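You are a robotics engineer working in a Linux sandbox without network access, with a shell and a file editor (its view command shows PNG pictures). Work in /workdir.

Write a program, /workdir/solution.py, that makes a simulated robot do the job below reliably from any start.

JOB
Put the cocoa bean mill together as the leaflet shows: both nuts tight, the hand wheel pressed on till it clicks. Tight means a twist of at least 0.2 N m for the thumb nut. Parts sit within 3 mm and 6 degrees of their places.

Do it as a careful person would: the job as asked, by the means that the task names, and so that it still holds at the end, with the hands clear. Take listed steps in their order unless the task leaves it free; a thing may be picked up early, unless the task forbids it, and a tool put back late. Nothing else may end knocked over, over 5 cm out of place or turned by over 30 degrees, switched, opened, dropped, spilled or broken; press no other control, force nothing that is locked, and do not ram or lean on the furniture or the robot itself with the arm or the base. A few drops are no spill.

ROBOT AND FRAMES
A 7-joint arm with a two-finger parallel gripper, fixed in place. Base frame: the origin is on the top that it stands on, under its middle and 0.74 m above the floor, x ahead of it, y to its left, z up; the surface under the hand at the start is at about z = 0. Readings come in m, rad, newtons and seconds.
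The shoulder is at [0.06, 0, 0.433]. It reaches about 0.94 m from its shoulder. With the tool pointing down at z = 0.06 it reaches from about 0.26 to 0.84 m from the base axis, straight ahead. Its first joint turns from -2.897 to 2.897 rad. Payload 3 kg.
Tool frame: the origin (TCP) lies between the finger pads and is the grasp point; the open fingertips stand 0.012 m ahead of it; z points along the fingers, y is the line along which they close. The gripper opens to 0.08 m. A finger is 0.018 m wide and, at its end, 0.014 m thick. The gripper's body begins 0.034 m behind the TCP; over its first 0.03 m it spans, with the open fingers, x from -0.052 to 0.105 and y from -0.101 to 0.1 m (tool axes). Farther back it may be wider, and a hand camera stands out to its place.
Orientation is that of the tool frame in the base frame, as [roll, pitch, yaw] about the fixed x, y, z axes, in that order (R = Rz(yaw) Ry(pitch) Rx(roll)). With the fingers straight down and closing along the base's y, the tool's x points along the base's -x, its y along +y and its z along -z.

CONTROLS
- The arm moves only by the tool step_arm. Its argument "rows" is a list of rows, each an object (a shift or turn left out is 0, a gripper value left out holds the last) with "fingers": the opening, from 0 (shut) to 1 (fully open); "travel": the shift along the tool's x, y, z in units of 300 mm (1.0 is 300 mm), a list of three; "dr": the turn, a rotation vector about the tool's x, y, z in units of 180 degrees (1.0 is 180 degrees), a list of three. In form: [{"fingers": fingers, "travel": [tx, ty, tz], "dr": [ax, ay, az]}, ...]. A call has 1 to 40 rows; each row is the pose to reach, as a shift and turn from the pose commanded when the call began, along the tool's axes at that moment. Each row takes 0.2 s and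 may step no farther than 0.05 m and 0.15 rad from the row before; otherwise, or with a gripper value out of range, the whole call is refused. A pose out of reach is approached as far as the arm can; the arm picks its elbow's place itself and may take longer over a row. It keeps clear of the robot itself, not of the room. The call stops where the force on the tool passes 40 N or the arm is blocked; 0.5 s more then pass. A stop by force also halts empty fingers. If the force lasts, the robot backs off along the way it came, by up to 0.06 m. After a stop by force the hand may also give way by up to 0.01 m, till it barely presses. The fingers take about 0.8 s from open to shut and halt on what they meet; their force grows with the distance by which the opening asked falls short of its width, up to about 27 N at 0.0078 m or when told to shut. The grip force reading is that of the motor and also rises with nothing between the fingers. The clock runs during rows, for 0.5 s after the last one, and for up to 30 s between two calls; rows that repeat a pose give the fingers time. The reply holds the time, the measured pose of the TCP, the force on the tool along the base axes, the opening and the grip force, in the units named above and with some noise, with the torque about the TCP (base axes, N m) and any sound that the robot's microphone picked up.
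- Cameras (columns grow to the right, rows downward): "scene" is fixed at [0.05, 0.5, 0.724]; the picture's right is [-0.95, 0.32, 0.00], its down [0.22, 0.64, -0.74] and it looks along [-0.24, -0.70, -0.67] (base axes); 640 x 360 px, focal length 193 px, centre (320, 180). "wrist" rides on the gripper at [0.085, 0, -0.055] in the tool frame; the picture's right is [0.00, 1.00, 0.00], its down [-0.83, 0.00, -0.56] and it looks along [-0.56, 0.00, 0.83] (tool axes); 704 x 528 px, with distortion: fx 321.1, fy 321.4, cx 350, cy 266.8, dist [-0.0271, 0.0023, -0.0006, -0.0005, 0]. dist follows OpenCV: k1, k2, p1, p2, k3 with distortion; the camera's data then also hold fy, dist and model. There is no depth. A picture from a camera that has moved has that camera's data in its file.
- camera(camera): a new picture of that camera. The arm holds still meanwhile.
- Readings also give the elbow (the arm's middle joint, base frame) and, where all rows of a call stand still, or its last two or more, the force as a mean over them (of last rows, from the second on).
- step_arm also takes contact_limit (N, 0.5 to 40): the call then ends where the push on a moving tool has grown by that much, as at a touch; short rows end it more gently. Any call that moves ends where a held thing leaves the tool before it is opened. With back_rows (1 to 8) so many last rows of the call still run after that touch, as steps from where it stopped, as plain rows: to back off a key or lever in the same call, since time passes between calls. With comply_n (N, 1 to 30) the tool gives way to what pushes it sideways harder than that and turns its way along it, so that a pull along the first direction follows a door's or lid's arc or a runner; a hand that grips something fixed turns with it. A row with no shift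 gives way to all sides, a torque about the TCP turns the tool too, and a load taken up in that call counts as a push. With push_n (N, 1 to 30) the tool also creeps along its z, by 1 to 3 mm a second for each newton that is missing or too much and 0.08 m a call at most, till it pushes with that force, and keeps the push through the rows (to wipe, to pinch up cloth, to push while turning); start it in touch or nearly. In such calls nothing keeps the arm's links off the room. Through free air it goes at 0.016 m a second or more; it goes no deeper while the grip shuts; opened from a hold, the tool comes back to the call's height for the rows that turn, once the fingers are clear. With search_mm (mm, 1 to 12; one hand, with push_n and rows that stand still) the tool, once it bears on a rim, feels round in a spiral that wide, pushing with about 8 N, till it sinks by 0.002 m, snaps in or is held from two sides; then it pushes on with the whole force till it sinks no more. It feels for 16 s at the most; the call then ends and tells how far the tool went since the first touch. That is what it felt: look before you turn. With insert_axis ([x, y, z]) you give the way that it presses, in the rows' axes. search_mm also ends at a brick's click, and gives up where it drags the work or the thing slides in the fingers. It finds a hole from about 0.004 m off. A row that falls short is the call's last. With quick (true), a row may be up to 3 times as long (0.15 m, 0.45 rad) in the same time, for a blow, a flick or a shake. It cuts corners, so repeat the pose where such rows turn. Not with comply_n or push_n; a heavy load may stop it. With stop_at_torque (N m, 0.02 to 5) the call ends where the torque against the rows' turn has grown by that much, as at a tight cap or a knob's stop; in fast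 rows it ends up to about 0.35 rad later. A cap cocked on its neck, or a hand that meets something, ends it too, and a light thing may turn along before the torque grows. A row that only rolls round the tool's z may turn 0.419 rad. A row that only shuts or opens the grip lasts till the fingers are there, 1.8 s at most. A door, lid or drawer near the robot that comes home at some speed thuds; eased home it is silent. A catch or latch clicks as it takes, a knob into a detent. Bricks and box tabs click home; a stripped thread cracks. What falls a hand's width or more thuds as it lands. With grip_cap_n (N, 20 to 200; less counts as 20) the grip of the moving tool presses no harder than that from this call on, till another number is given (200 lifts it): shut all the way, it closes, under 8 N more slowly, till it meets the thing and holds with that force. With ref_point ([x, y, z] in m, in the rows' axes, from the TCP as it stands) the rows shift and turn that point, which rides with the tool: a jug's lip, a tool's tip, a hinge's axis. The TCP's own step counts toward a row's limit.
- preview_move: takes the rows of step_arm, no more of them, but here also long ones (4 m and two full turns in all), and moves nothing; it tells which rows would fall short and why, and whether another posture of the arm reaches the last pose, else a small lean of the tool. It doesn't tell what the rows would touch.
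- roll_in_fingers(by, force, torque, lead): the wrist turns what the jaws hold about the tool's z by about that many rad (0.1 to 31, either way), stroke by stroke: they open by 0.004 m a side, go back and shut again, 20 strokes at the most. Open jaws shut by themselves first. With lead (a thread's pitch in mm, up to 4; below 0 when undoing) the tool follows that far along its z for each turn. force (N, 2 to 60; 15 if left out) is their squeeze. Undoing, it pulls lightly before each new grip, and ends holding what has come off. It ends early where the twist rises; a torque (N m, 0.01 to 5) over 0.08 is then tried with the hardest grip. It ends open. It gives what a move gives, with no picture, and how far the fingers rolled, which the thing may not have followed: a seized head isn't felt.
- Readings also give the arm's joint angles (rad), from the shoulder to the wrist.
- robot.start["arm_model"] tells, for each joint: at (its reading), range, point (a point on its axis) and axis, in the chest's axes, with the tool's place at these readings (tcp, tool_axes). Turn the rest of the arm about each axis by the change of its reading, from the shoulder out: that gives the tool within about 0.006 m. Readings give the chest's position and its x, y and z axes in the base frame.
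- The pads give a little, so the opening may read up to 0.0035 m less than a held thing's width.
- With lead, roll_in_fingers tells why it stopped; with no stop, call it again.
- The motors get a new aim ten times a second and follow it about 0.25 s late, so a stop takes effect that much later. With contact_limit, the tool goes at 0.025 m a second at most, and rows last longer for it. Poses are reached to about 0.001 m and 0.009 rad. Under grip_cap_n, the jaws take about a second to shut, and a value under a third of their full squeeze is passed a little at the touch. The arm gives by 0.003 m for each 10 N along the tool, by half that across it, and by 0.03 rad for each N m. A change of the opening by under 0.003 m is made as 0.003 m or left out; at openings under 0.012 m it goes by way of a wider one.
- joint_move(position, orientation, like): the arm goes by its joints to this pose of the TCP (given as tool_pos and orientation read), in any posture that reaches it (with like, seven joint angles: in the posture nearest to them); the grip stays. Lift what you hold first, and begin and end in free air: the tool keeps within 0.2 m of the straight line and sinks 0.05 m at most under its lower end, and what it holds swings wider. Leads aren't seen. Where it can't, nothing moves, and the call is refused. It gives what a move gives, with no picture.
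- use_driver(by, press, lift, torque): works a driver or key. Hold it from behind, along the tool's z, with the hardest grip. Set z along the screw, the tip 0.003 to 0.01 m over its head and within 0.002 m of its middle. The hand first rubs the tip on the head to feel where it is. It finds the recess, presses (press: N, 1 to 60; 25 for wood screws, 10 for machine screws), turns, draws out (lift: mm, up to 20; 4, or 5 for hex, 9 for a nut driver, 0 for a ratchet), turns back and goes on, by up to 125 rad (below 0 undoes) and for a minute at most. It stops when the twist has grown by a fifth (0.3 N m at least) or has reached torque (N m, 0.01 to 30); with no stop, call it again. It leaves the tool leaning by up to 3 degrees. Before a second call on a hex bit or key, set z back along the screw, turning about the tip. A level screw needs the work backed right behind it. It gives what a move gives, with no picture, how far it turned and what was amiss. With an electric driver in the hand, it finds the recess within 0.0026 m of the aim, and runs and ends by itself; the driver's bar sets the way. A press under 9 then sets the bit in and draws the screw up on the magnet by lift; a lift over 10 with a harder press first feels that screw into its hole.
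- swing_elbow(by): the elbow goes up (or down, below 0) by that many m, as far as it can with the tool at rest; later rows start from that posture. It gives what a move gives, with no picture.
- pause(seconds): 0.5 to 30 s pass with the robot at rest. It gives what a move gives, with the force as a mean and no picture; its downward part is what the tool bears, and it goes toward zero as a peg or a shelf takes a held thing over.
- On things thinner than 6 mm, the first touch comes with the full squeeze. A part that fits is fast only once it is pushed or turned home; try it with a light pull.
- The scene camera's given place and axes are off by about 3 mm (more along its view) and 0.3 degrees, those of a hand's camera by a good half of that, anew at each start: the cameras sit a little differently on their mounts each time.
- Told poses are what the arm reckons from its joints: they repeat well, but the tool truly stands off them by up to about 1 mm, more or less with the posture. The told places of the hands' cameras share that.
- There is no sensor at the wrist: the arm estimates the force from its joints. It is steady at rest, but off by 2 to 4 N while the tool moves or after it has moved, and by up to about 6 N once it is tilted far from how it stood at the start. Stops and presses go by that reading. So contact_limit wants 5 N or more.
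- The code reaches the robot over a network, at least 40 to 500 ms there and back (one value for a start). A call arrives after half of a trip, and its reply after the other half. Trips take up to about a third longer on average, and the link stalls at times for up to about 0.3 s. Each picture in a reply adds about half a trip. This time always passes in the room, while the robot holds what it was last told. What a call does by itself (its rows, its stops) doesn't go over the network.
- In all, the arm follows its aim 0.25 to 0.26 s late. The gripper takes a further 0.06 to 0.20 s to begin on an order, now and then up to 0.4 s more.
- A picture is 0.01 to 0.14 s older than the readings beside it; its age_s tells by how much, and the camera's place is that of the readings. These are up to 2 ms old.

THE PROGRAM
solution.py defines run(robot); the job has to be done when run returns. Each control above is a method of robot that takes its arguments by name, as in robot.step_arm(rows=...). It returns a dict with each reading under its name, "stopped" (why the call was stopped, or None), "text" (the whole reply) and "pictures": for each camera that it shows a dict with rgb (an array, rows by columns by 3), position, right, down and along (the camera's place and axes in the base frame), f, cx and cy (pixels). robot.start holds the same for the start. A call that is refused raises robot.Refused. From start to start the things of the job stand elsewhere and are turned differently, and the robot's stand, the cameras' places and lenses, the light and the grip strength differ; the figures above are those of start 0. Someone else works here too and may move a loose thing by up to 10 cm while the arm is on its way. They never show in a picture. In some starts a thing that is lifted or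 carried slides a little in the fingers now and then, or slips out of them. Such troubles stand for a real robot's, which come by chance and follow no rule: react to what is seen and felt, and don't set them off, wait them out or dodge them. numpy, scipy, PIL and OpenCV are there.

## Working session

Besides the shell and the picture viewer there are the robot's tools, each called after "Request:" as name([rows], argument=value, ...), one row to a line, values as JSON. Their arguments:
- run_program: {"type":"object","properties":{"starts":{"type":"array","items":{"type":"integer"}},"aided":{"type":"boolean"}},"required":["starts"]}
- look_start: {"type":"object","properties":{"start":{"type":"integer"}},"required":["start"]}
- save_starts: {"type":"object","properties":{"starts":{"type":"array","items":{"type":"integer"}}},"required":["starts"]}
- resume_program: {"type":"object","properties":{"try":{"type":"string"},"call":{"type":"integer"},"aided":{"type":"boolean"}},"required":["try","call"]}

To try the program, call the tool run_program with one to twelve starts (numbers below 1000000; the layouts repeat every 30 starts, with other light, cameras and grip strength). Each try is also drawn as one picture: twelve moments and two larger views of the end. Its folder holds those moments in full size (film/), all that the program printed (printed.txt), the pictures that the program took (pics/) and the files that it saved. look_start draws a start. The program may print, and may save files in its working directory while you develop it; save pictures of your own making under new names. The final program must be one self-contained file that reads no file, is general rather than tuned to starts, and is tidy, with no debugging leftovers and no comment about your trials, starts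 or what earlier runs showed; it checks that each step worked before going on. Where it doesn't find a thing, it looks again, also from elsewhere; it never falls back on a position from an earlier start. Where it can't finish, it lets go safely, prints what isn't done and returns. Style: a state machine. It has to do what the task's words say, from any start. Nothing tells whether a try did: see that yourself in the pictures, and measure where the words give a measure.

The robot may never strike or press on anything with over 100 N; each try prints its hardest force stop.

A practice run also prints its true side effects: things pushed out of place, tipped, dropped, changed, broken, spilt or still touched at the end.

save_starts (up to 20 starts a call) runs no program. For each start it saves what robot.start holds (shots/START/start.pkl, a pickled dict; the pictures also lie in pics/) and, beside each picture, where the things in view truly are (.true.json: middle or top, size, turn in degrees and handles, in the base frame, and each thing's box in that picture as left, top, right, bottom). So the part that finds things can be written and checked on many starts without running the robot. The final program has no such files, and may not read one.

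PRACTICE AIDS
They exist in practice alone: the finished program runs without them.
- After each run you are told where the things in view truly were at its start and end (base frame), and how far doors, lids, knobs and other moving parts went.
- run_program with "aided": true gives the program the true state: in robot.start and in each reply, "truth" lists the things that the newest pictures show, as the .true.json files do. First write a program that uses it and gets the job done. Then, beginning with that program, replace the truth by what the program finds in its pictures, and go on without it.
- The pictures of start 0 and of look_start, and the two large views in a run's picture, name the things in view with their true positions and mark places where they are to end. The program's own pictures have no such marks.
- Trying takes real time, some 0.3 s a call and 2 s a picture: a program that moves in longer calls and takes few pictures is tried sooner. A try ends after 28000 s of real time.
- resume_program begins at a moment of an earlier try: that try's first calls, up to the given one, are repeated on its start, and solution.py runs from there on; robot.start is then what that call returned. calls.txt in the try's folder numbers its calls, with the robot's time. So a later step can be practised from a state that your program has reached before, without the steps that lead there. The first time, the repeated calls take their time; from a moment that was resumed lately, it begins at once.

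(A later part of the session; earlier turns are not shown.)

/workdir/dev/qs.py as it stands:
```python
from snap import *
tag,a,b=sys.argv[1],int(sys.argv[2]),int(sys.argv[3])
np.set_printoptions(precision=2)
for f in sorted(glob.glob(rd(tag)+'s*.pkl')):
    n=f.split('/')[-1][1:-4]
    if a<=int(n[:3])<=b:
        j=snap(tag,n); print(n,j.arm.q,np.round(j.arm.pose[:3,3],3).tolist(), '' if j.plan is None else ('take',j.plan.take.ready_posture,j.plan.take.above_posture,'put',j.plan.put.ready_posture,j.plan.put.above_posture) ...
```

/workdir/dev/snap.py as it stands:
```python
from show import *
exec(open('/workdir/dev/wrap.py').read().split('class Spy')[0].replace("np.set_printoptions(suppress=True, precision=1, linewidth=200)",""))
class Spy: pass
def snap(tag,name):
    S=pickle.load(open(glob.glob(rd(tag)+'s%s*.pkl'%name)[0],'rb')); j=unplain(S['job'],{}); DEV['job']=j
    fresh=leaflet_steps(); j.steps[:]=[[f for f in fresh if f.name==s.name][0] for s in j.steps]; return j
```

```bash
cd /workdir/dev; export OMP_NUM_THREADS=1; python3 qs.py 030_143 236 270; grep -n "" ../runs/030_start143/calls.txt | sed -n '250,262p' | cut -c1-300; cat > qs3.py <<'EOF'
from snap import *
import re
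np.set_printoptions(precision=2)
first=True
for d in sorted(glob.glob('/workdir/runs/0[23][05790]_*/')):
    if not os.path.exists(d+'log.txt'): continue
    a,b=d.split('/')[-2].split('_start'); tag=a+'_'+b
    log=open(d+'log.txt').read()
    for m in re.finditer(r'\[tighten\][^\n]*#(\d+) real[^\n]*\n((?:   [^\n]*\n)*)\[(\w+)\][^\n]*#(\d+)',log):
        try: j0=snap(tag,'%03d_tighten'%int(m.group(1))); q0=j0.arm.q; j1=snap(tag,'%03d_%s'%(int(m.group(4)),m.group(3)))
        except Exception as e: continue
        if first: print(j0.arm.kinematics.low,j0.arm.kinematics.high); first=False
        print(tag,' '.join('%5.2f'%x for x in q0),'|',' '.join('%5.2f'%x for x in j1.arm.q),' '.join('%.0f/%s'%(float(a),b) for a,b in re.findall(r'rolled: ([-\d.]+) \| strokes: (\d+)',m.group(2))))
EOF
python3 qs3.py
```

```text
236_carry [-0.55  0.99 -0.03  1.73  0.05  0.43  0.86] [0.589, -0.345, 0.016] ('take', array([-0.57,  0.91, -0.  ,  1.78,  0.01,  0.45,  0.89]), array([-0.57,  0.69, -0.01,  1.88,  0.01,  0.58,  0.89]), 'put', array([-0.52,  0.5 , -0.  ,  2.25,  0.  ,  0.39,  0.87]), array([-0.52,  0.49, -0.  ,  2.26,  0.  ,  0.39,  0.87]))
241_line_up [-0.51  0.5  -0.02  2.26  0.02  0.39  0.85] [0.52, -0.268, 0.138] 
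247_insert [-0.51  0.53 -0.02  2.24  0.03  0.37  0.85] [0.521, -0.268, 0.129] 
249_tighten [-0.49  0.56 -0.04  2.23  0.04  0.35  0.85] [0.521, -0.269, 0.115] 
267_give_up [ 0.68  1.28 -1.17  2.13  1.55  1.08  2.09] [0.519, -0.268, 0.11] 
250:250 408.6 s step_arm
251:251 409.4 s step_arm
252:252 410.8 s step_arm
253:253 473.4 s roll_in_fingers
254:254 534.6 s roll_in_fingers
255:255 535.5 s step_arm
256:256 597.9 s roll_in_fingers
257:257 625.8 s roll_in_fingers
258:258 654.5 s roll_in_fingers
259:259 682.2 s roll_in_fingers
260:260 683.2 s step_arm
261:261 714.0 s roll_in_fingers
262:262 715.1 s step_arm
[-2.81 -1.68 -2.81  0.53 -2.81 -0.53 -3.6 ] [2.81 1.68 2.81 2.98 2.81 3.07 2.03]
025_100  0.24  0.34 -0.04  2.78  0.40  0.02 -3.07 |  0.12  0.35  0.00  2.79  0.05  0.00 -0.09 21/7 16/6 5/4
025_100 -0.06  0.30 -0.27  2.93 -0.82 -0.11 -0.11 | -0.21  0.33  0.30  2.91  0.89 -0.12  1.17 19/7 16/6 3/3
025_83 -0.52  0.56 -0.01  2.23  0.02  0.37  0.85 | -0.20  0.60 -0.28  2.22  0.43  0.37  0.48 17/7 16/6 6/4
025_83 -0.63  0.44 -0.01  2.52  0.03  0.18  0.56 | -0.48  0.45 -0.11  2.51  0.26  0.18 -0.27 18/7 16/6 4/5
025_84 -0.20  0.43 -0.04  2.52  0.08  0.20  1.51 |  0.11  0.48 -0.26  2.49  0.53  0.22  0.83 17/6 16/6 6/5
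025_84 -0.35  0.57 -0.00  2.22  0.02  0.35  0.76 | -0.19  0.59 -0.14  2.21  0.23  0.35  0.12 17/7 16/6 5/5
025_85  0.07  0.36  0.22  2.72 -0.82  0.10 -0.65 |  0.79  0.37 -0.12  2.73  0.76  0.06  1.18 20/7 16/6 3/3
025_85  0.54  0.45 -0.12  2.49  0.21  0.22  1.45 |  0.69  0.48 -0.22  2.48  0.46  0.22  1.29 17/6 16/6 5/5
025_86 -0.40  0.46 -0.00  2.45 -0.01  0.22 -1.35 |  0.05  0.53 -0.35  2.41  0.64  0.29  0.92 20/7 16/6 3/3
025_86 -0.26  0.63 -0.18  2.11  0.26  0.42  0.80 | -0.25  0.64 -0.20  2.10  0.30  0.42  0.22 17/6 16/6 5/4
025_87  0.07  0.43  0.12  2.54 -0.25  0.18 -1.75 |  0.39  0.44 -0.10  2.53  0.25  0.18  0.52 20/7 16/6 2/3
025_87  0.30  0.34 -0.05  2.77  0.61  0.04  0.25 |  0.17  0.35 -0.01  2.78  0.26  0.02  0.13 18/7 16/6 5/4
025_88 -0.49  0.46  0.06  2.45 -0.14  0.24 -0.91 | -0.32  0.48 -0.06  2.44  0.11  0.23 -0.33 19/7 16/6 3/4
025_88 -0.37  0.62 -0.09  2.12  0.14  0.41  0.56 | -0.33  0.64 -0.13  2.11  0.19  0.41 -0.07 17/7 16/6 5/4
025_89 -1.06  0.47 -0.05  2.43  0.07  0.25  1.62 | -0.55  0.56 -0.45  2.38  0.74  0.33  0.55 17/6 16/6 6/4
025_89 -1.11  0.62 -0.08  2.10  0.11  0.42  0.64 | -0.74  0.69 -0.41  2.08  0.57  0.46  0.32 17/7 16/6 5/5
025_90 -0.34  0.38  0.09  2.65 -0.27  0.11 -0.78 |  0.20  0.43 -0.25  2.60  0.70  0.16  1.00 19/7 16/6 3/3
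025_90 -0.16  0.50 -0.11  2.37  0.21  0.27  1.02 |  0.01  0.54 -0.25  2.35  0.45  0.29  0.63 17/6 16/6 5/4
025_91  0.68  0.43 -0.07  2.52  0.16  0.19  1.24 |  0.43  0.45  0.10  2.51 -0.26  0.20 -0.13 17/6 16/6 8/6
025_91  0.51  0.59  0.10  2.18 -0.17  0.39 -0.04 |  0.41  0.61  0.17  2.19 -0.27  0.35 -0.20 18/7 16/6 4/5
025_92  0.86  0.35 -0.13  2.76  0.86  0.05  1.18 |  0.48  0.35 -0.01  2.80 -0.24 -0.01 -0.30 16/6 16/6 9/6
025_92  0.41  0.44  0.12  2.51 -0.24  0.21 -0.20 |  0.54  0.45  0.03  2.52 -0.09  0.17  0.01 19/7 16/6 3/4
025_93  0.66  0.44 -0.02  2.49  0.04  0.22 -0.97 |  0.91  0.48 -0.20  2.47  0.43  0.22  1.36 19/7 16/6 3/3
025_93  0.56  0.57 -0.04  2.21  0.07  0.35  1.33 |  0.41  0.59  0.09  2.20 -0.15  0.34  0.09 17/6 16/6 10/7
027_101  0.54  0.43  0.03  2.53 -0.02  0.19  1.37 |  0.74  0.45 -0.11  2.51  0.25  0.19  0.78 17/6 16/6 5/4
027_101  0.70  0.58 -0.07  2.20  0.10  0.36  0.81 |  0.57  0.60  0.04  2.19 -0.07  0.36  0.33 17/7 16/6 5/5
027_103  1.11  0.47 -0.00  2.45  0.02  0.23  0.92 |  1.30  0.49 -0.14  2.44  0.28  0.23  1.31 17/7 16/6 5/4
027_103  1.05  0.35 -0.02  2.72  0.18  0.07  0.50 |  0.93  0.37  0.02  2.72 -0.15  0.04  0.20 18/7 16/6 4/4
027_113 -0.52  0.56 -0.01  2.24  0.04  0.33  0.83 |  0.10  0.69 -0.55  2.18  0.81  0.48  1.86 17/7 16/6 6/4
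027_113 -0.46  0.44 -0.13  2.51  0.26  0.20  1.44 | -0.24  0.49 -0.29  2.48  0.64  0.23  0.56 17/6 16/6 6/4
027_114 -0.46  0.44  0.14  2.52 -0.33  0.19 -0.79 |  0.17  0.49 -0.30  2.48  0.64  0.24  0.94 19/7 16/6 2/3
027_114 -0.29  0.57 -0.06  2.22  0.10  0.35  0.89 | -0.11  0.60 -0.20  2.20  0.31  0.37  0.43 17/6 16/6 5/4
027_115  0.08  0.36  0.21  2.72 -0.86  0.10 -0.61 |  0.74  0.37 -0.10  2.74  0.67  0.05  1.08 20/7 16/6 3/3
027_115  0.52  0.45 -0.10  2.50  0.21  0.20  1.44 |  0.49  0.46 -0.07  2.49  0.20  0.20  0.68 17/6 16/6 5/5
027_116 -0.43  0.47  0.02  2.45 -0.01  0.23 -1.37 |  0.05  0.53 -0.35  2.41  0.64  0.29  0.90 20/7 16/6 3/3
027_116 -0.43  0.62 -0.04  2.11  0.03  0.41  0.99 | -0.23  0.64 -0.21  2.11  0.31  0.41  0.33 17/6 16/6 5/5
027_117  0.30  0.42 -0.04  2.54  0.08  0.18  0.45 |  0.38  0.44 -0.09  2.54  0.20  0.16  0.43 18/7 16/6 5/4
027_117  0.34  0.34 -0.09  2.77  0.61  0.04  0.26 |  0.16  0.35  0.01  2.78  0.30  0.01  0.21 18/7 16/6 5/4
027_118 -0.39  0.46 -0.01  2.45  0.03  0.23 -1.22 |  0.12  0.55 -0.40  2.40  0.72  0.31  1.14 19/7 16/6 3/3
027_118 -0.37  0.62 -0.09  2.11  0.13  0.42  0.92 | -0.11  0.67 -0.32  2.09  0.48  0.46  0.86 17/6 16/6 6/5
027_119 -1.20  0.47  0.06  2.43 -0.11  0.24 -1.04 | -0.44  0.61 -0.55  2.36  0.89  0.39  0.98 19/7 16/6 3/3
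027_119 -1.15  0.62 -0.04  2.10  0.05  0.42  1.04 | -0.76  0.69 -0.39  2.08  0.55  0.46  0.28 17/6 16/6 5/4
027_120 -0.34  0.38  0.08  2.65 -0.29  0.12 -0.76 |  0.25  0.44 -0.29  2.60  0.76  0.17  1.07 19/7 16/6 3/3
027_120 -0.15  0.50 -0.12  2.37  0.26  0.28  0.99 | -0.01  0.53 -0.23  2.35  0.43  0.30  0.53 17/6 16/6 5/5
027_121  0.67  0.43 -0.06  2.52  0.18  0.20  1.23 |  0.63  0.45 -0.03  2.52  0.07  0.17 -0.35 17/6 16/6 9/9
027_121  0.49  0.59  0.11  2.18 -0.17  0.39 -0.22 |  0.59  0.60  0.03  2.17 -0.04  0.38  0.34 18/7 16/6 4/4
027_122  0.78  0.33 -0.08  2.77  0.74  0.06  1.26 |  0.68  0.36 -0.02  2.79  0.56 -0.01  0.75 16/6 16/6 6/4
027_122  0.58  0.43  0.00  2.52  0.00  0.18  1.02 |  0.83  0.46 -0.17  2.50  0.40  0.20  1.14 17/7 16/6 5/4
029_123  0.67  0.44 -0.03  2.50  0.04  0.18 -0.97 |  0.88  0.48 -0.18  2.48  0.41  0.21  1.27 19/7 16/6 3/4
029_123  0.57  0.58 -0.04  2.21  0.07  0.36  1.35 |  0.71  0.60 -0.17  2.20  0.25  0.36  1.11 17/6 16/6 6/4
029_124  1.06  0.46  0.04  2.45 -0.05  0.24  0.97 |  1.12  0.48 -0.01  2.45  0.01  0.21  0.68 17/7 16/6 5/4
029_124  0.96  0.35  0.01  2.73 -0.08  0.07  0.18 |  0.85  0.38  0.05  2.71 -0.38  0.05 -0.13 18/7 16/6 4/4
029_125  1.32  0.61 -0.11  2.13  0.14  0.41  0.93 |  0.87  0.67  0.28  2.11 -0.42  0.41 -0.05 17/6 10/8 9/7
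029_125  0.79  0.47  0.24  2.44 -0.40  0.26  0.88 |  1.06  0.48  0.04  2.46 -0.08  0.20  0.53 18/7 16/6 5/4
029_126  0.80  0.45 -0.13  2.48  0.24  0.22 -1.28 |  0.79  0.47 -0.12  2.48  0.26  0.20  0.96 19/7 16/6 5/4
029_126  0.62  0.58 -0.09  2.20  0.14  0.37  0.77 |  0.45  0.59  0.05  2.19 -0.08  0.37  0.22 17/7 16/6 5/4
029_127  0.68  0.45 -0.04  2.50  0.07  0.20 -1.17 |  0.89  0.48 -0.18  2.47  0.41  0.21  1.28 19/7 16/6 3/3
029_127  0.46  0.58  0.05  2.20 -0.05  0.37  1.42 |  0.63  0.59 -0.09  2.20  0.16  0.36  0.86 17/6 16/6 6/4
029_128  0.71  0.39 -0.00  2.62  0.07  0.12 -1.27 |  0.93  0.42 -0.14  2.60  0.41  0.14  1.20 20/7 16/6 2/3
029_128  0.61  0.51 -0.04  2.35  0.06  0.29  1.22 |  0.70  0.52 -0.11  2.35  0.19  0.28  0.98 17/6 16/6 6/4
029_129  0.52  0.46 -0.09  2.47  0.19  0.21  0.52 |  0.41  0.47 -0.01  2.47  0.03  0.20  0.21 18/7 16/6 5/4
029_129  0.55  0.35 -0.12  2.73  0.59  0.07  0.11 |  0.36  0.37 -0.02  2.75  0.20  0.02  0.16 18/7 16/6 5/4
029_130  0.35  0.34 -0.10  2.76  0.63  0.06 -0.45 |  0.12  0.36  0.00  2.78  0.07 -0.00 -0.09 18/7 16/6 7/5
029_130 -0.03  0.30 -0.30  2.93 -0.84 -0.12 -0.09 | -0.20  0.35  0.34  2.86  1.15 -0.13  1.11 19/7 16/6 3/3
029_131  0.58  0.43 -0.01  2.52 -0.04  0.19 -1.56 |  0.76  0.45 -0.12  2.52  0.27  0.17  0.82 20/7 16/6 2/3
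029_131  0.69  0.58 -0.06  2.19  0.11  0.38  0.81 |  0.56  0.60  0.05  2.19 -0.08  0.36  0.20 17/7 16/6 5/5
029_132  0.57  0.43  0.02  2.53  0.01  0.17  1.36 |  0.67  0.45 -0.06  2.52  0.15  0.18  0.64 17/6 16/6 5/4
029_132  0.57  0.58  0.04  2.19 -0.07  0.38  0.76 |  0.59  0.59  0.02  2.19 -0.05  0.35  0.24 17/7 16/6 5/4
029_134 -0.48  0.56 -0.04  2.24  0.01  0.34  0.87 | -0.34  0.58 -0.15  2.23  0.25  0.33  0.01 17/7 16/6 5/5
029_134 -0.72  0.43  0.05  2.53 -0.12  0.17  0.14 | -0.48  0.46 -0.10  2.51  0.27  0.17 -0.33 18/7 16/6 4/4
030_133  1.12  0.46 -0.01  2.45 -0.00  0.23  0.94 |  1.30  0.49 -0.14  2.44  0.30  0.23  1.38 17/7 16/6 6/5
030_133  1.05  0.35 -0.04  2.73  0.01  0.07 -0.05 |  0.90  0.38  0.04  2.72 -0.22  0.04  0.09 18/7 16/6 4/4
030_135  1.23  0.61 -0.04  2.14  0.06  0.40  0.81 |  1.36  0.63 -0.15  2.13  0.21  0.40  1.38 17/7 16/6 5/4
030_135  1.28  0.47 -0.13  2.44  0.23  0.25  0.95 |  1.19  0.48 -0.06  2.46  0.09  0.20  0.87 17/6 16/6 6/5
030_136  0.37  0.51  0.16  2.35 -0.26  0.30 -0.46 |  0.60  0.52 -0.03  2.36  0.07  0.24 -0.36 19/7 16/6 6/7
030_136  0.54  0.66 -0.06  2.03  0.07  0.47 -1.15 |  0.55  0.67 -0.07  2.04  0.10  0.44  0.80 19/7 16/6 5/4
030_137  0.27  0.44  0.08  2.51 -0.16  0.19 -0.55 |  0.42  0.46 -0.02  2.51  0.06  0.18  0.39 19/7 16/6 4/4
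030_137  0.16  0.59  0.13  2.18 -0.21  0.38  0.28 |  0.15  0.60  0.14  2.18 -0.21  0.37 -0.32 18/7 16/6 4/6
030_138 -0.08  0.40  0.00  2.60 -0.04  0.15 -1.61 | -0.21  0.42  0.08  2.60 -0.26  0.13 -0.78 20/7 16/6 4/4
030_138 -0.12  0.54  0.05  2.28 -0.11  0.33 -0.67 | -0.23  0.56  0.13  2.27 -0.22  0.32 -0.73 19/7 16/6 4/4
030_139 -0.38  0.40  0.01  2.60 -0.05  0.14 -1.28 |  0.13  0.47 -0.34  2.54  0.75  0.22  1.00 20/7 16/6 3/3
030_139 -0.26  0.55 -0.15  2.28  0.24  0.32  0.87 | -0.10  0.58 -0.27  2.27  0.46  0.34  0.61 17/6 16/6 6/4
030_140  0.44  0.56 -0.08  2.24  0.11  0.35  0.89 |  0.49  0.58 -0.12  2.24  0.21  0.34  0.64 17/7 16/6 5/4
030_140  0.20  0.42  0.03  2.54 -0.06  0.18  0.55 |  0.25  0.44  0.00  2.54  0.05  0.16  0.08 18/7 16/6 4/4
030_141  0.76  0.45 -0.10  2.49  0.20  0.21 -1.27 |  0.86  0.47 -0.16  2.48  0.40  0.21  1.19 19/7 16/6 3/4
030_141  0.57  0.58 -0.04  2.21  0.06  0.36  1.17 |  0.59  0.59 -0.06  2.20  0.08  0.35  0.72 17/6 16/6 5/4
030_142 -1.09  0.41  0.01  2.57 -0.01  0.15 -1.41 | -0.41  0.53 -0.49  2.49  0.92  0.29  0.79 20/7 16/6 3/3
030_142 -0.94  0.56 -0.19  2.26  0.29  0.35  0.73 | -0.77  0.61 -0.32  2.24  0.53  0.36 -0.07 17/7 16/6 5/4
030_143 -0.49  0.56 -0.04  2.23  0.04  0.35  0.85 |  0.68  1.28 -1.17  2.13  1.55  1.08  2.09 17/7 16/6 9/7 0/5 0/5 0/5 0/5 0/5 0/5
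030_144 -0.48  0.44  0.16  2.52 -0.33  0.20 -0.80 | -0.41  0.46  0.10  2.51 -0.26  0.18 -0.93 19/7 16/6 4/4
030_144 -0.55  0.58  0.17  2.21 -0.25  0.38 -0.78 | -0.38  0.58  0.02  2.21 -0.05  0.35 -0.59 19/7 16/6 3/4
030_145  0.11  0.36  0.19  2.73 -0.79  0.08 -0.67 |  0.74  0.37 -0.10  2.74  0.68  0.05  1.07 20/7 16/6 3/3
030_145  0.52  0.44 -0.10  2.50  0.22  0.21  1.44 |  0.34  0.46  0.03  2.50 -0.07  0.17  0.10 17/6 16/6 6/6
```

```bash
cd /workdir && wc -l src/*.py && cat src/m_job.py
```

```text
   104 src/a_base.py
   153 src/b_shape.py
   198 src/c_view.py
    64 src/d_parts.py
   167 src/e_find.py
    97 src/f_kin.py
    45 src/g_body.py
   313 src/h_arm.py
   246 src/i_kinds.py
   170 src/j_room.py
   187 src/k_plan.py
   527 src/m_job.py
  2271 total


# --------------------------------------------------------------------------
# The job, as a state machine: each state does its part and returns the next
# --------------------------------------------------------------------------

class Hunt:
    """The search for a part: points to look at from above, places where it may lie, and those ruled out."""

    def __init__(self, kind, clue, room):
        grid = apply(room.mill, list(itertools.product((-0.4, -0.2, 0, 0.2, 0.4), (-0.25, -0.03, 0.17), [0])))
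        self.kind, self.leads, self.ruled_out = kind, [rest.middle for rest in room.rests_for(kind)], []
        self.vantages = [clue * (1, 1, 0)] + sorted(grid, key=lambda point: np.linalg.norm(point - clue))


class Job:
    MOST_TRIES, MOST_STATES = 14, 900
    SEATED = 0.0025
    OVER_BAR = 0.0035      # how far above its hold on a seated nut the hand stays, so as not to brush the clamp bar
    SEEN, FAINT = 0.35, 0.2
    GAZE = turn(X_AXIS, 0.25)
    SWINGS = [np.eye(4)] + [turn((np.cos(side), np.sin(side), 0), tilt)
                            for tilt in (0.25, 0.5, 0.75) for side in np.arange(12) * np.pi / 6]
    SURVEYS = (((-0.3, -0.04), (0, -0.04), (0.3, -0.04)), ((0.35, 0.12), (0.2, -0.22), (-0.2, -0.22), (-0.3, 0.12)))

    def __init__(self, robot):
        self.arm, self.room, self.steps = Arm(robot), Room(), leaflet_steps()
        self.chooser = Chooser(self.arm, self.room)
        self.first_view = self.arm.view_of(robot.start)
        self.plan = self.hunt = None
        self.reach = None      # the Reach along which the hand has come down
        self.held = None       # the part's pose in the tool's axes
        self.site = None       # the frame's pose as the arm reckons it in its present posture
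        self.felt_home = False
        self.trouble = ''

    def run(self):
        state = self.find_mill
        for _ in range(self.MOST_STATES):
            state = self.advance(state)
            if state is None:
                return
        self.advance(self.failed('it takes too many moves', self.give_up))

    def advance(self, state):
        try:
            return state()
        except Slipped:
            return self.lost
        except self.arm.robot.Refused:
            return self.failed('a move was refused', self.back_off if self.held is None else self.set_aside)

    def failed(self, trouble, state, tries=0):
        """Notes what went wrong, counts it as that many more tries at the present step, and goes on with `state`."""
        self.trouble = trouble
        self.step.tries += tries
        return state

    @property
    def step(self):
        return self.steps[0]

    @property
    def thing(self):
        return None if self.plan is None else self.plan.thing

    # ---- moving ----

    def planner(self, level=SAFE_LEVEL - 0.025):
        """For ways above a level; unless told otherwise, that is above all that may stand on the table."""
        load = None if self.held is None else self.thing.kind.shape.boxes.moved(self.held)
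        obstacles = self.room.obstacles([] if self.held is None else [self.thing], level)
        return Planner(self.arm, gripper(self.arm.width, load), obstacles)

    def draw_back(self):
        """Goes back from a working pose to where the Reach is ready."""
        if self.reach is not None:
            lead = unit(self.reach.ready[:3, 3] - self.reach.work[:3, 3])
            left = (self.reach.ready[:3, 3] - self.arm.pose[:3, 3]) @ lead
            if left > MM:
                self.arm.glide(shift(*(left * lead)) @ self.arm.pose, speed=0.05)

    def retreat(self):
        """Goes back the way it came, or else straight up, till the hand and its load are above all on the table."""
        arm = self.arm
        if self.reach is not None:
            self.draw_back()
            arm.glide(transform(self.reach.above[:3, 3], arm.pose[:3, :3]), speed=0.12)
            self.reach = None
        missing = SAFE_LEVEL - self.planner().body.lowest(arm.pose[None])[0]
        if missing > 0.01:
            arm.creep(shift(z=missing) @ arm.pose)

    def let_go(self, slack):
        self.thing.pose, self.held = self.arm.pose @ self.held, None
        self.arm.grip(self.plan.width + 2 * slack)

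    # ---- looking ----

    def look_at(self, target, distance, side=None):
        """A picture of a point from above, or at a slant from a side (rad) with a free view; or None."""
        outs = np.array(self.SWINGS)[:, :3, 2]
        costs = 3 * np.arccos(outs[:, 2])
        if side is not None:
            costs = 3 * np.arccos(np.clip(outs @ unit((np.cos(side), np.sin(side), 1.6)), -1, 1))
            costs += 6 * self.room.hides(target, target + distance * outs)
        rolls = np.arange(12) * np.pi / 6
        goals = [shift(*target) @ swing @ flat_pose(0, 0, yaw_of(self.room.mill) + roll, distance) @ turn(X_AXIS, np.pi)
                 @ inverse(self.arm.camera @ self.GAZE) for swing in self.SWINGS for roll in rolls]
        costs = (costs[:, None] + (1.5 if side is None else 0) * np.abs(np.sin(rolls))).ravel()
        return self.arm.steady_look() if self.planner().visit(goals, costs) else None

    def see_mill(self, view):
        """Measures the frame's place anew."""
        others = [(t.kind.shape, t.pose) for t in self.room.fitted + self.room.loose]
        fit = fit_shape(FRAME, self.site, [view], POSTURE_SPREAD, others=others)
        if fit.score > 0.25:
            self.site = fit.pose

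    def made_out(self, score):
        """Whether a fit with that score shows the part. As steel can mirror the table, several faint ones will do."""
        seen = score > max(self.FAINT, self.SEEN - 0.05 * self.step.faint_looks)
        self.step.faint_looks += self.FAINT < score < self.SEEN
        return seen

    def see_held(self, view):
        """Measures how the part sits in the fingers; tells whether it was made out."""
        tool, kind = self.arm.pose, self.thing.kind
        pitches = [0] if kind.axis is X_AXIS else span(-0.3, 0.3, 0.03)
        ranges = span(-0.011, 0.011, MM), [0], span(-0.006, 0.01, MM), [0], pitches, [0]
        fit = search_shape(kind.shape, tool @ self.held, view, ranges, (0.002, 0.0005, 0.002, 0.01, 0.012, 0.01),
                           self.room.mill_solids(), tool)
        seen = self.made_out(fit.score)
        if seen:
            self.held = inverse(tool) @ kind.nearest_twin(fit.pose, tool @ self.held)
        self.thing.pose = tool @ self.held
        return seen

    def see_thing(self, view):
        """Brings the place of the thing to be taken up to date; tells whether, for all that shows, it is there."""
        thing, others = self.thing, self.room.solids(self.thing)
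        ranges = span(-0.004, 0.004, MM), span(-0.004, 0.004, MM), [0], [0], [0], span(-0.06, 0.06, 0.03)
        fit = search_shape(thing.kind.shape, thing.pose, view, ranges, (0.002, 0.002, 0, 0, 0, 0.03), others)
        eased = fit_shape(thing.kind.shape, fit.pose, [view], POSTURE_SPREAD, others=others)
        hidden = fit.samples <= 30
        if hidden or not self.made_out(max(fit.score, eased.score)):
            return hidden
        pose = thing.kind.nearest_twin(fit.pose, thing.pose)
        self.reach.move(pose @ inverse(thing.pose))
        thing.pose = pose
        return True

    def see_on_mill(self, view, felt=False):
        """How far out from its seat the part is, or None if it is not on its way in at all.

        Less has to show of a part that was `felt` to go home.
        """
        step, thing, others = self.step, self.thing, self.room.mill_solids()
        self.see_mill(view)
        seat = step.kind.nearest_twin(self.site @ step.seat, thing.pose)
        ranges = [way * span(0, step.entry, MM) if way else [0] for way in step.way]
        ranges += [[0], [0], span(-0.3, 0.3, 0.05) if step.kind in (BLOCKS, BARS) else [0]]
        spread = np.r_[0.0007 + 0.002 * np.abs(step.way), 0.02, 0.02, 0.03]
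        fit = search_shape(step.kind.shape, seat, view, ranges, spread, others,
                           transform(seat[:3, 3], self.site[:3, :3]), favour=0.2 if felt else 0.04)
        if fit.score + colour_match(step.kind.shape, fit.pose, view, others) < (0.7 if felt else 1.0):
            return None
        thing.pose = fit.pose
        return (fit.pose[:3, 3] - seat[:3, 3]) @ self.way

    def is_home(self, out):
        return out is not None and out < self.SEATED and (self.step.kind is not WHEELS or 'snap' in self.arm.heard)

    def see_from_outside(self, felt=False):
        """Tells whether the part is in its seat, by pictures from the side from which it goes in, or the front."""
        step, mill = self.step, self.room.mill
        target = apply(mill @ shift(*(0.05 * step.way)) @ step.seat, step.kind.shape.centre)
        for side in (0.6, -0.6):
            view = self.look_at(target, 0.2, yaw_of(mill) + side - (0 if step.way is X_AXIS else np.pi / 2))
            self.site = mill
            if view is not None and self.is_home(self.see_on_mill(view, felt)):
                return True
        return False

    # ---- getting to know the table ----

    def find_mill(self):
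        """Looks for the frame in the first picture and then all round, and makes sure of it from above."""
        home = shift(z=max(0.0, 0.36 - self.arm.pose[2, 3])) @ self.arm.pose
        for yaw in (None, 0.5, -0.5, 1.0, 0.0, 0.25, -0.25, 0.75, -0.75) if self.step.tries < self.MOST_TRIES else ():
            if yaw is None or self.planner().visit([home @ turn(Z_AXIS, yaw * np.pi)], np.zeros(1)):
                guesses = Finder([self.first_view if yaw is None else self.arm.look()]).upright(MILLS, [])
                if guesses:
                    self.room.mill = guesses[0]
                    view = self.look_at(guesses[0][:3, 3], 0.5)
                    found = [] if view is None else Finder([view]).upright(MILLS, [])
                    if found:
                        self.room.mill, self.first_view = found[0], view
                        return self.find_leaflet
        return self.failed('the frame was not found', self.give_up)

    def find_leaflet(self):
        """The leaflet stands behind the mill, and so tells its front."""
        room = self.room
        for y in (None, 0.15, -0.15):
            view = self.first_view if y is None else self.look_at(apply(room.mill, (0, y, 0)), 0.55)
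            room.leaflet = None if view is None else Finder([view]).leaflet(room.mill)
            if room.leaflet is not None:
                if apply(inverse(room.mill), room.leaflet[:3, 3])[1] < 0:
                    room.mill = room.mill @ turn(Z_AXIS, np.pi)
                return self.calibrate
        return self.failed('the leaflet was not found', self.find_mill, 5)

    def calibrate(self):
        """Learns the camera's place on the hand, and the frame's on the table, from pictures all round the frame."""
        arm, room, views = self.arm, self.room, [self.first_view]
        for yaw in np.radians([45, 135, 225, 315]):
            goals = [room.mill @ turn(Z_AXIS, yaw + aside) @ shift(out, 0, height) @ turn(X_AXIS, np.pi)
                     for aside in (0, -0.4, 0.4) for out, height in ((0.06, 0.16), (0.02, 0.16), (0.04, 0.21))]
            if self.planner().visit(goals, 0.3 * np.arange(len(goals))):
                views.append(arm.steady_look())
        fit = fit_shape(FRAME, room.mill, views, (0.01, 0.01, 0, 0, 0, 0.05), (14, 10, 7, 5, 3, 2, 2, 1.5, 1.5),
                        mount=arm.mount)
        if len(views) < 3 or fit.score < self.SEEN:
            room.leaflet = None
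            return self.failed('the frame could not be measured', self.find_mill, 5)
        room.mill, arm.mount = fit.pose, fit.mount
        return self.survey

    def lacking(self, kind):
        """How many things of a kind are still to be found."""
        return (1 if kind is RESTS else sum(step.kind is kind for step in self.steps)) - len(self.room.of_kind(kind))

    def survey(self):
        """Finds what stands on the table, in pictures from high above."""
        room, kinds = self.room, (RESTS, DRIVE, IDLE, HOPPERS, PANS, WHEELS, BLOCKS, BARS, NUTS)
        for spots in self.SURVEYS:
            if any(map(self.lacking, kinds)):
                finder = Finder(self.look_at(apply(room.mill, (x, y, 0)), 0.48) for x, y in spots)
                room.bare = np.vstack([room.bare, finder.bare_table(room.mill)])
                for kind in filter(self.lacking, kinds):
                    poses = (finder.on_rest(kind, room.rests_for(kind), room.solids())
                             or finder.upright(kind, room.solids(), self.lacking(kind)))
                    room.loose += [Thing(kind, pose) for pose in poses]
        return self.choose

    def mislay(self):
        """Forgets the part's place, unless it is in its seat after all. A roller may have gone with its rest."""
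        room, thing = self.room, self.thing
        self.retreat()
        if self.site is not None and self.step.kind is not NUTS and self.see_from_outside():
            return self.next_step
        room.loose.remove(thing)
        self.hunt = Hunt(thing.kind, thing.middle, room)
        if thing.kind in (DRIVE, IDLE):
            room.loose = [t for t in room.loose if t.kind not in (RESTS, DRIVE, IDLE)]
            return self.survey
        return self.search

    def search(self):
        """Looks from one place after another till something shows that may be the part."""
        hunt = self.hunt
        while hunt.vantages and not hunt.leads:
            leads = Finder([self.look_at(hunt.vantages.pop(0), 0.4)]).leads(hunt.kind, self.room.solids())
            hunt.leads = [a for a in leads if all(np.linalg.norm(a - b) > 0.025 for b in hunt.ruled_out)][:2]
        return self.inspect if hunt.leads else self.failed('no %s was found' % hunt.kind.name, self.choose, 5)

    def inspect(self):
        """Looks closely from three sides at what may be the part, to tell whether it is and how it lies."""
        hunt, room = self.hunt, self.room
        point = hunt.leads.pop(0)
        first = np.arctan2(point[1], point[0])
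        finder = Finder(self.look_at(point, 0.24, first + side) for side in np.radians([-120, 0, 120]))
        poses = (finder.on_rest(hunt.kind, room.rests_for(hunt.kind), room.solids())
                 or finder.identify(hunt.kind, point, room.solids()))
        if not poses:
            hunt.ruled_out.append(point)
            return self.search
        room.loose.append(Thing(hunt.kind, poses[0]))
        return self.choose

    # ---- taking a part ----

    def choose(self):
        """Plans the next move: the part to its seat, else to a better place, else another out of its way."""
        if not self.steps:
            return self.finish
        step, chooser, self.site = self.step, self.chooser, None
        step.tries += 1
        if step.tries > self.MOST_TRIES:
            return self.give_up
        self.plan = chooser.direct(step) or chooser.detour(step) or chooser.clearing(step)
        if self.plan is not None:
            return self.approach
        chooser.spoilt.clear()
        things = self.room.of_kind(step.kind)
        self.room.loose = [thing for thing in self.room.loose if thing not in things[:1]]
        self.hunt = Hunt(step.kind, things[0].middle if things else self.room.mill[:3, 3], self.room)
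        return self.failed('the hand cannot get at the part or its seat', self.search, 3) if things else self.search

    def approach(self):
        """Goes above the part and then close to it, looking each time where it is now."""
        arm, take = self.arm, self.plan.take
        arm.grip(self.plan.opening)
        if not self.planner().travel(take.above_posture):
            return self.failed('there is no way to the part', self.back_off)
        self.reach = take
        if not self.see_thing(arm.steady_look()):
            return self.failed('the part is not where it was', self.mislay)
        if not arm.creep(take.ready):
            return self.failed('the hand met something', self.back_off)
        if not self.see_thing(arm.steady_look()):
            return self.failed('the part is not where it was', self.mislay)
        return self.pick

    def back_off(self):
        """Gives up a grasp, and looks at the part afresh."""
        if self.thing not in self.room.loose:
            self.retreat()
            return self.choose
        self.chooser.spoilt.append(self.plan.take.work)
        return self.mislay

    def pick(self):
        arm, plan, work = self.arm, self.plan, self.plan.take.work
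        arm.creep(blend(work, plan.take.ready, 0.65), work, speed=arm.GENTLE, limit=8)
        if gap(arm.pose, work)[0] > 0.0025:
            return self.failed('the fingers met something', self.back_off)
        if not arm.take_hold(plan.width):
            arm.grip(plan.opening)
            return self.failed('the fingers missed the part', self.back_off)
        self.held = inverse(arm.pose) @ work @ plan.held
        self.held[1, 3] = plan.held[1, 3]
        return self.carry

    def carry(self):
        """Brings the part to where it is to be put: close over the table if there is such a way, else high up."""
        put = self.plan.put
        self.draw_back()
        planner = self.planner(level=0.0)
        goal = planner.raised(put.ready_posture, 0.025)
        if not any(planner.ways(goal, detours=0)):
            self.retreat()
            planner, goal = self.planner(), put.above_posture
        self.reach = None
        if planner.travel(goal):
            self.reach = put
            if self.arm.creep(put.ready):
                self.site = self.room.mill if self.plan.to_mill else None
                return getattr(self, self.step.aiming) if self.plan.to_mill else self.set_down
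        self.chooser.spoilt += [self.plan.take.work, put.work]
        return self.failed('the way is blocked', self.set_aside)

    def lost(self):
        """The part has left the fingers; at the mill, it may have fallen toward its seat."""
        self.felt_home = False
        self.let_go(RELEASE_SLACK)
        at_mill = self.site is not None and self.step.kind is not PANS
        return self.failed('the part slipped from the fingers', self.check if at_mill else self.mislay)

    def set_aside(self):
        """Finds a place for a part that can't go where it was meant to: a free one, else its old one, else here."""
        plan, self.site = self.plan, None
        self.retreat()
        if plan.put is plan.take:
            return self.set_down
        plan.put = (self.chooser.parking(plan.thing, self.held, plan.width) if plan.to_mill else None) or plan.take
        plan.to_mill = False
        return self.carry

    def set_down(self):
        """Lowers the part till it or the hand is at the table. Unless it then lies as it is held, it is looked at."""
        arm, thing = self.arm, self.thing
        seen = self.see_held(arm.steady_look())
        goal = arm.pose if self.reach is None else self.reach.work
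        room = min(apply(goal @ self.held, thing.kind.tips)[:, 2].min() + MM,
                   gripper(self.plan.width + 2 * PARKING_SLACK).lowest(goal[None])[0] - MM)
        arm.creep(shift(z=-room) @ goal, speed=arm.GENTLE, limit=6)
        self.let_go(PARKING_SLACK)
        self.retreat()
        drop, fall = gap(thing.pose, thing.kind.at_rest(thing.pose))
        thing.pose = thing.kind.at_rest(thing.pose)
        return self.choose if seen and drop < 0.008 and fall < 0.3 else self.mislay

    # ---- putting it on the mill ----

    @property
    def way(self):
        return self.site[:3, :3] @ self.step.way

    def aim(self, out):
        """The tool's pose that has the part that far out from its seat."""
        seat = self.step.kind.nearest_twin(self.site @ self.step.aim, self.arm.pose @ self.held)
        return shift(*(out * self.way)) @ seat @ inverse(self.held)

    def depth_left(self):
        return ((self.arm.pose @ self.held)[:3, 3] - (self.site @ self.step.seat)[:3, 3]) @ self.way

    def line_up(self):
        """Closes in on the mill in two stages, each with a picture that shows both the part and the frame."""
        self.arm.heard = ''
        for out in (0.012, 0.003):
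            self.arm.creep(self.aim(self.step.entry + out))
            view = self.arm.steady_look()
            if not self.see_held(view):
                return self.failed('the part is not made out in the fingers', self.set_aside)
            self.see_mill(view)
        return self.insert

    def level(self):
        """The fingers hide the pan from the camera. So it is set down before the mill and taken anew, as planned."""
        arm, plan = self.arm, self.plan
        self.held = plan.held
        ready = self.aim(self.step.entry + 0.012)
        down = shift(z=-self.step.aim[2, 3]) @ ready
        arm.creep(ready, down, speed=arm.GENTLE, limit=6)
        arm.grip(plan.width + 2 * RELEASE_SLACK)
        arm.creep(down, speed=arm.GENTLE)
        if not arm.take_hold(plan.width):
            return self.lost
        arm.creep(ready, speed=arm.GENTLE)
        return self.insert

    def insert(self):
        arm, step = self.arm, self.step
        arm.creep(self.aim(step.entry + MM), self.aim(step.short - 0.0015), speed=arm.GENTLE)
        if self.depth_left() > step.short + self.SEATED and step.way is Z_AXIS:
            arm.press(-self.way, 10, 3)
        if self.depth_left() > step.short + step.slack:
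            return self.failed('the part does not go in', self.back_out)
        return getattr(self, step.securing)

    def back_out(self):
        self.draw_back()
        self.plan.setbacks += 1
        return getattr(self, self.step.aiming) if self.plan.setbacks < 3 else self.set_aside

    def release(self):
        self.felt_home = self.depth_left() < self.SEATED
        self.let_go(RELEASE_SLACK)
        return self.check

    def check(self):
        """Looks whether the part, now free of the fingers, sits in its place."""
        out = self.see_on_mill(self.arm.steady_look(), self.felt_home)
        if out is None:
            return self.failed('the part is not on the mill', self.mislay)
        return self.next_step if self.is_home(out) else self.failed('the part does not sit right', self.grip_anew)

    def grip_anew(self):
        """Takes hold again of a part that is only part of the way in."""
        arm, plan = self.arm, self.plan
        pose = plan.thing.kind.nearest_twin(plan.thing.pose, arm.pose @ plan.held)
        arm.creep(pose @ inverse(plan.held), speed=arm.GENTLE, limit=8)
        self.held = plan.held
        if arm.take_hold(plan.width):
            return self.back_out
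        self.let_go(RELEASE_SLACK)
        return self.failed('the fingers missed the part', self.mislay)

    def tighten(self):
        """Centres the hand on the stud and runs the nut down. One that binds too high is undone a little first."""
        arm, plan = self.arm, self.plan
        self.let_go(PARKING_SLACK)
        self.held = plan.held
        arm.creep(self.aim(self.step.short), speed=arm.GENTLE)
        if not arm.take_hold(plan.width):
            return self.lost
        for _ in range(9):
            if arm.screw(31, THREAD_PITCH, NUT_TORQUE):
                if self.is_home(self.see_on_mill(arm.steady_look(), felt=True)):
                    return self.next_step
                arm.screw(-12, THREAD_PITCH, 2 * NUT_TORQUE)
            if self.depth_left() < self.OVER_BAR:
                arm.creep(self.aim(self.OVER_BAR))
        self.let_go(PARKING_SLACK)
        return self.failed('the nut does not come tight', self.give_up)

    def press_on(self):
        if 'snap' not in self.arm.heard:
            self.arm.press(-self.way, 30, 3)
        return self.release if 'snap' in self.arm.heard else self.failed('the wheel does not click', self.back_out)

    def leave_halfway(self):
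        self.let_go(RELEASE_SLACK)
        self.retreat()
        return self.push_home

    def push_home(self):
        """The hand has no room to take the pan all the way in, so the shut fingers push it."""
        arm = self.arm
        arm.grip(0.0)
        for limit in (8, 12, 16):
            push = self.chooser.pushing(self.step, self.thing)
            if push is not None and self.planner().travel(push.above_posture):
                self.reach = push
                if arm.creep(push.ready):
                    arm.creep(push.work, speed=arm.GENTLE, limit=limit)
                left = gap(arm.pose, push.work)[0]
                self.retreat()
                if left < self.SEATED:
                    return self.next_step if self.see_from_outside(felt=True) else self.mislay
        return self.failed('the pan does not go home', self.give_up)

    def next_step(self):
        step, thing, self.held = self.steps.pop(0), self.thing, None
        thing.pose = step.kind.nearest_twin(self.room.mill @ step.seat, thing.pose)
        self.room.loose.remove(thing)
        self.room.fitted.append(thing)
        self.chooser.spoilt.clear()
        self.retreat()
        return self.choose

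    # ---- the end ----

    def finish(self):
        print('The mill is put together.')

    def give_up(self):
        print('Not done: %s (%s).' % (', '.join(step.name for step in self.steps), self.trouble))
        if self.held is not None:
            self.set_down()
        self.retreat()


def run(robot):
    Job(robot).run()
```

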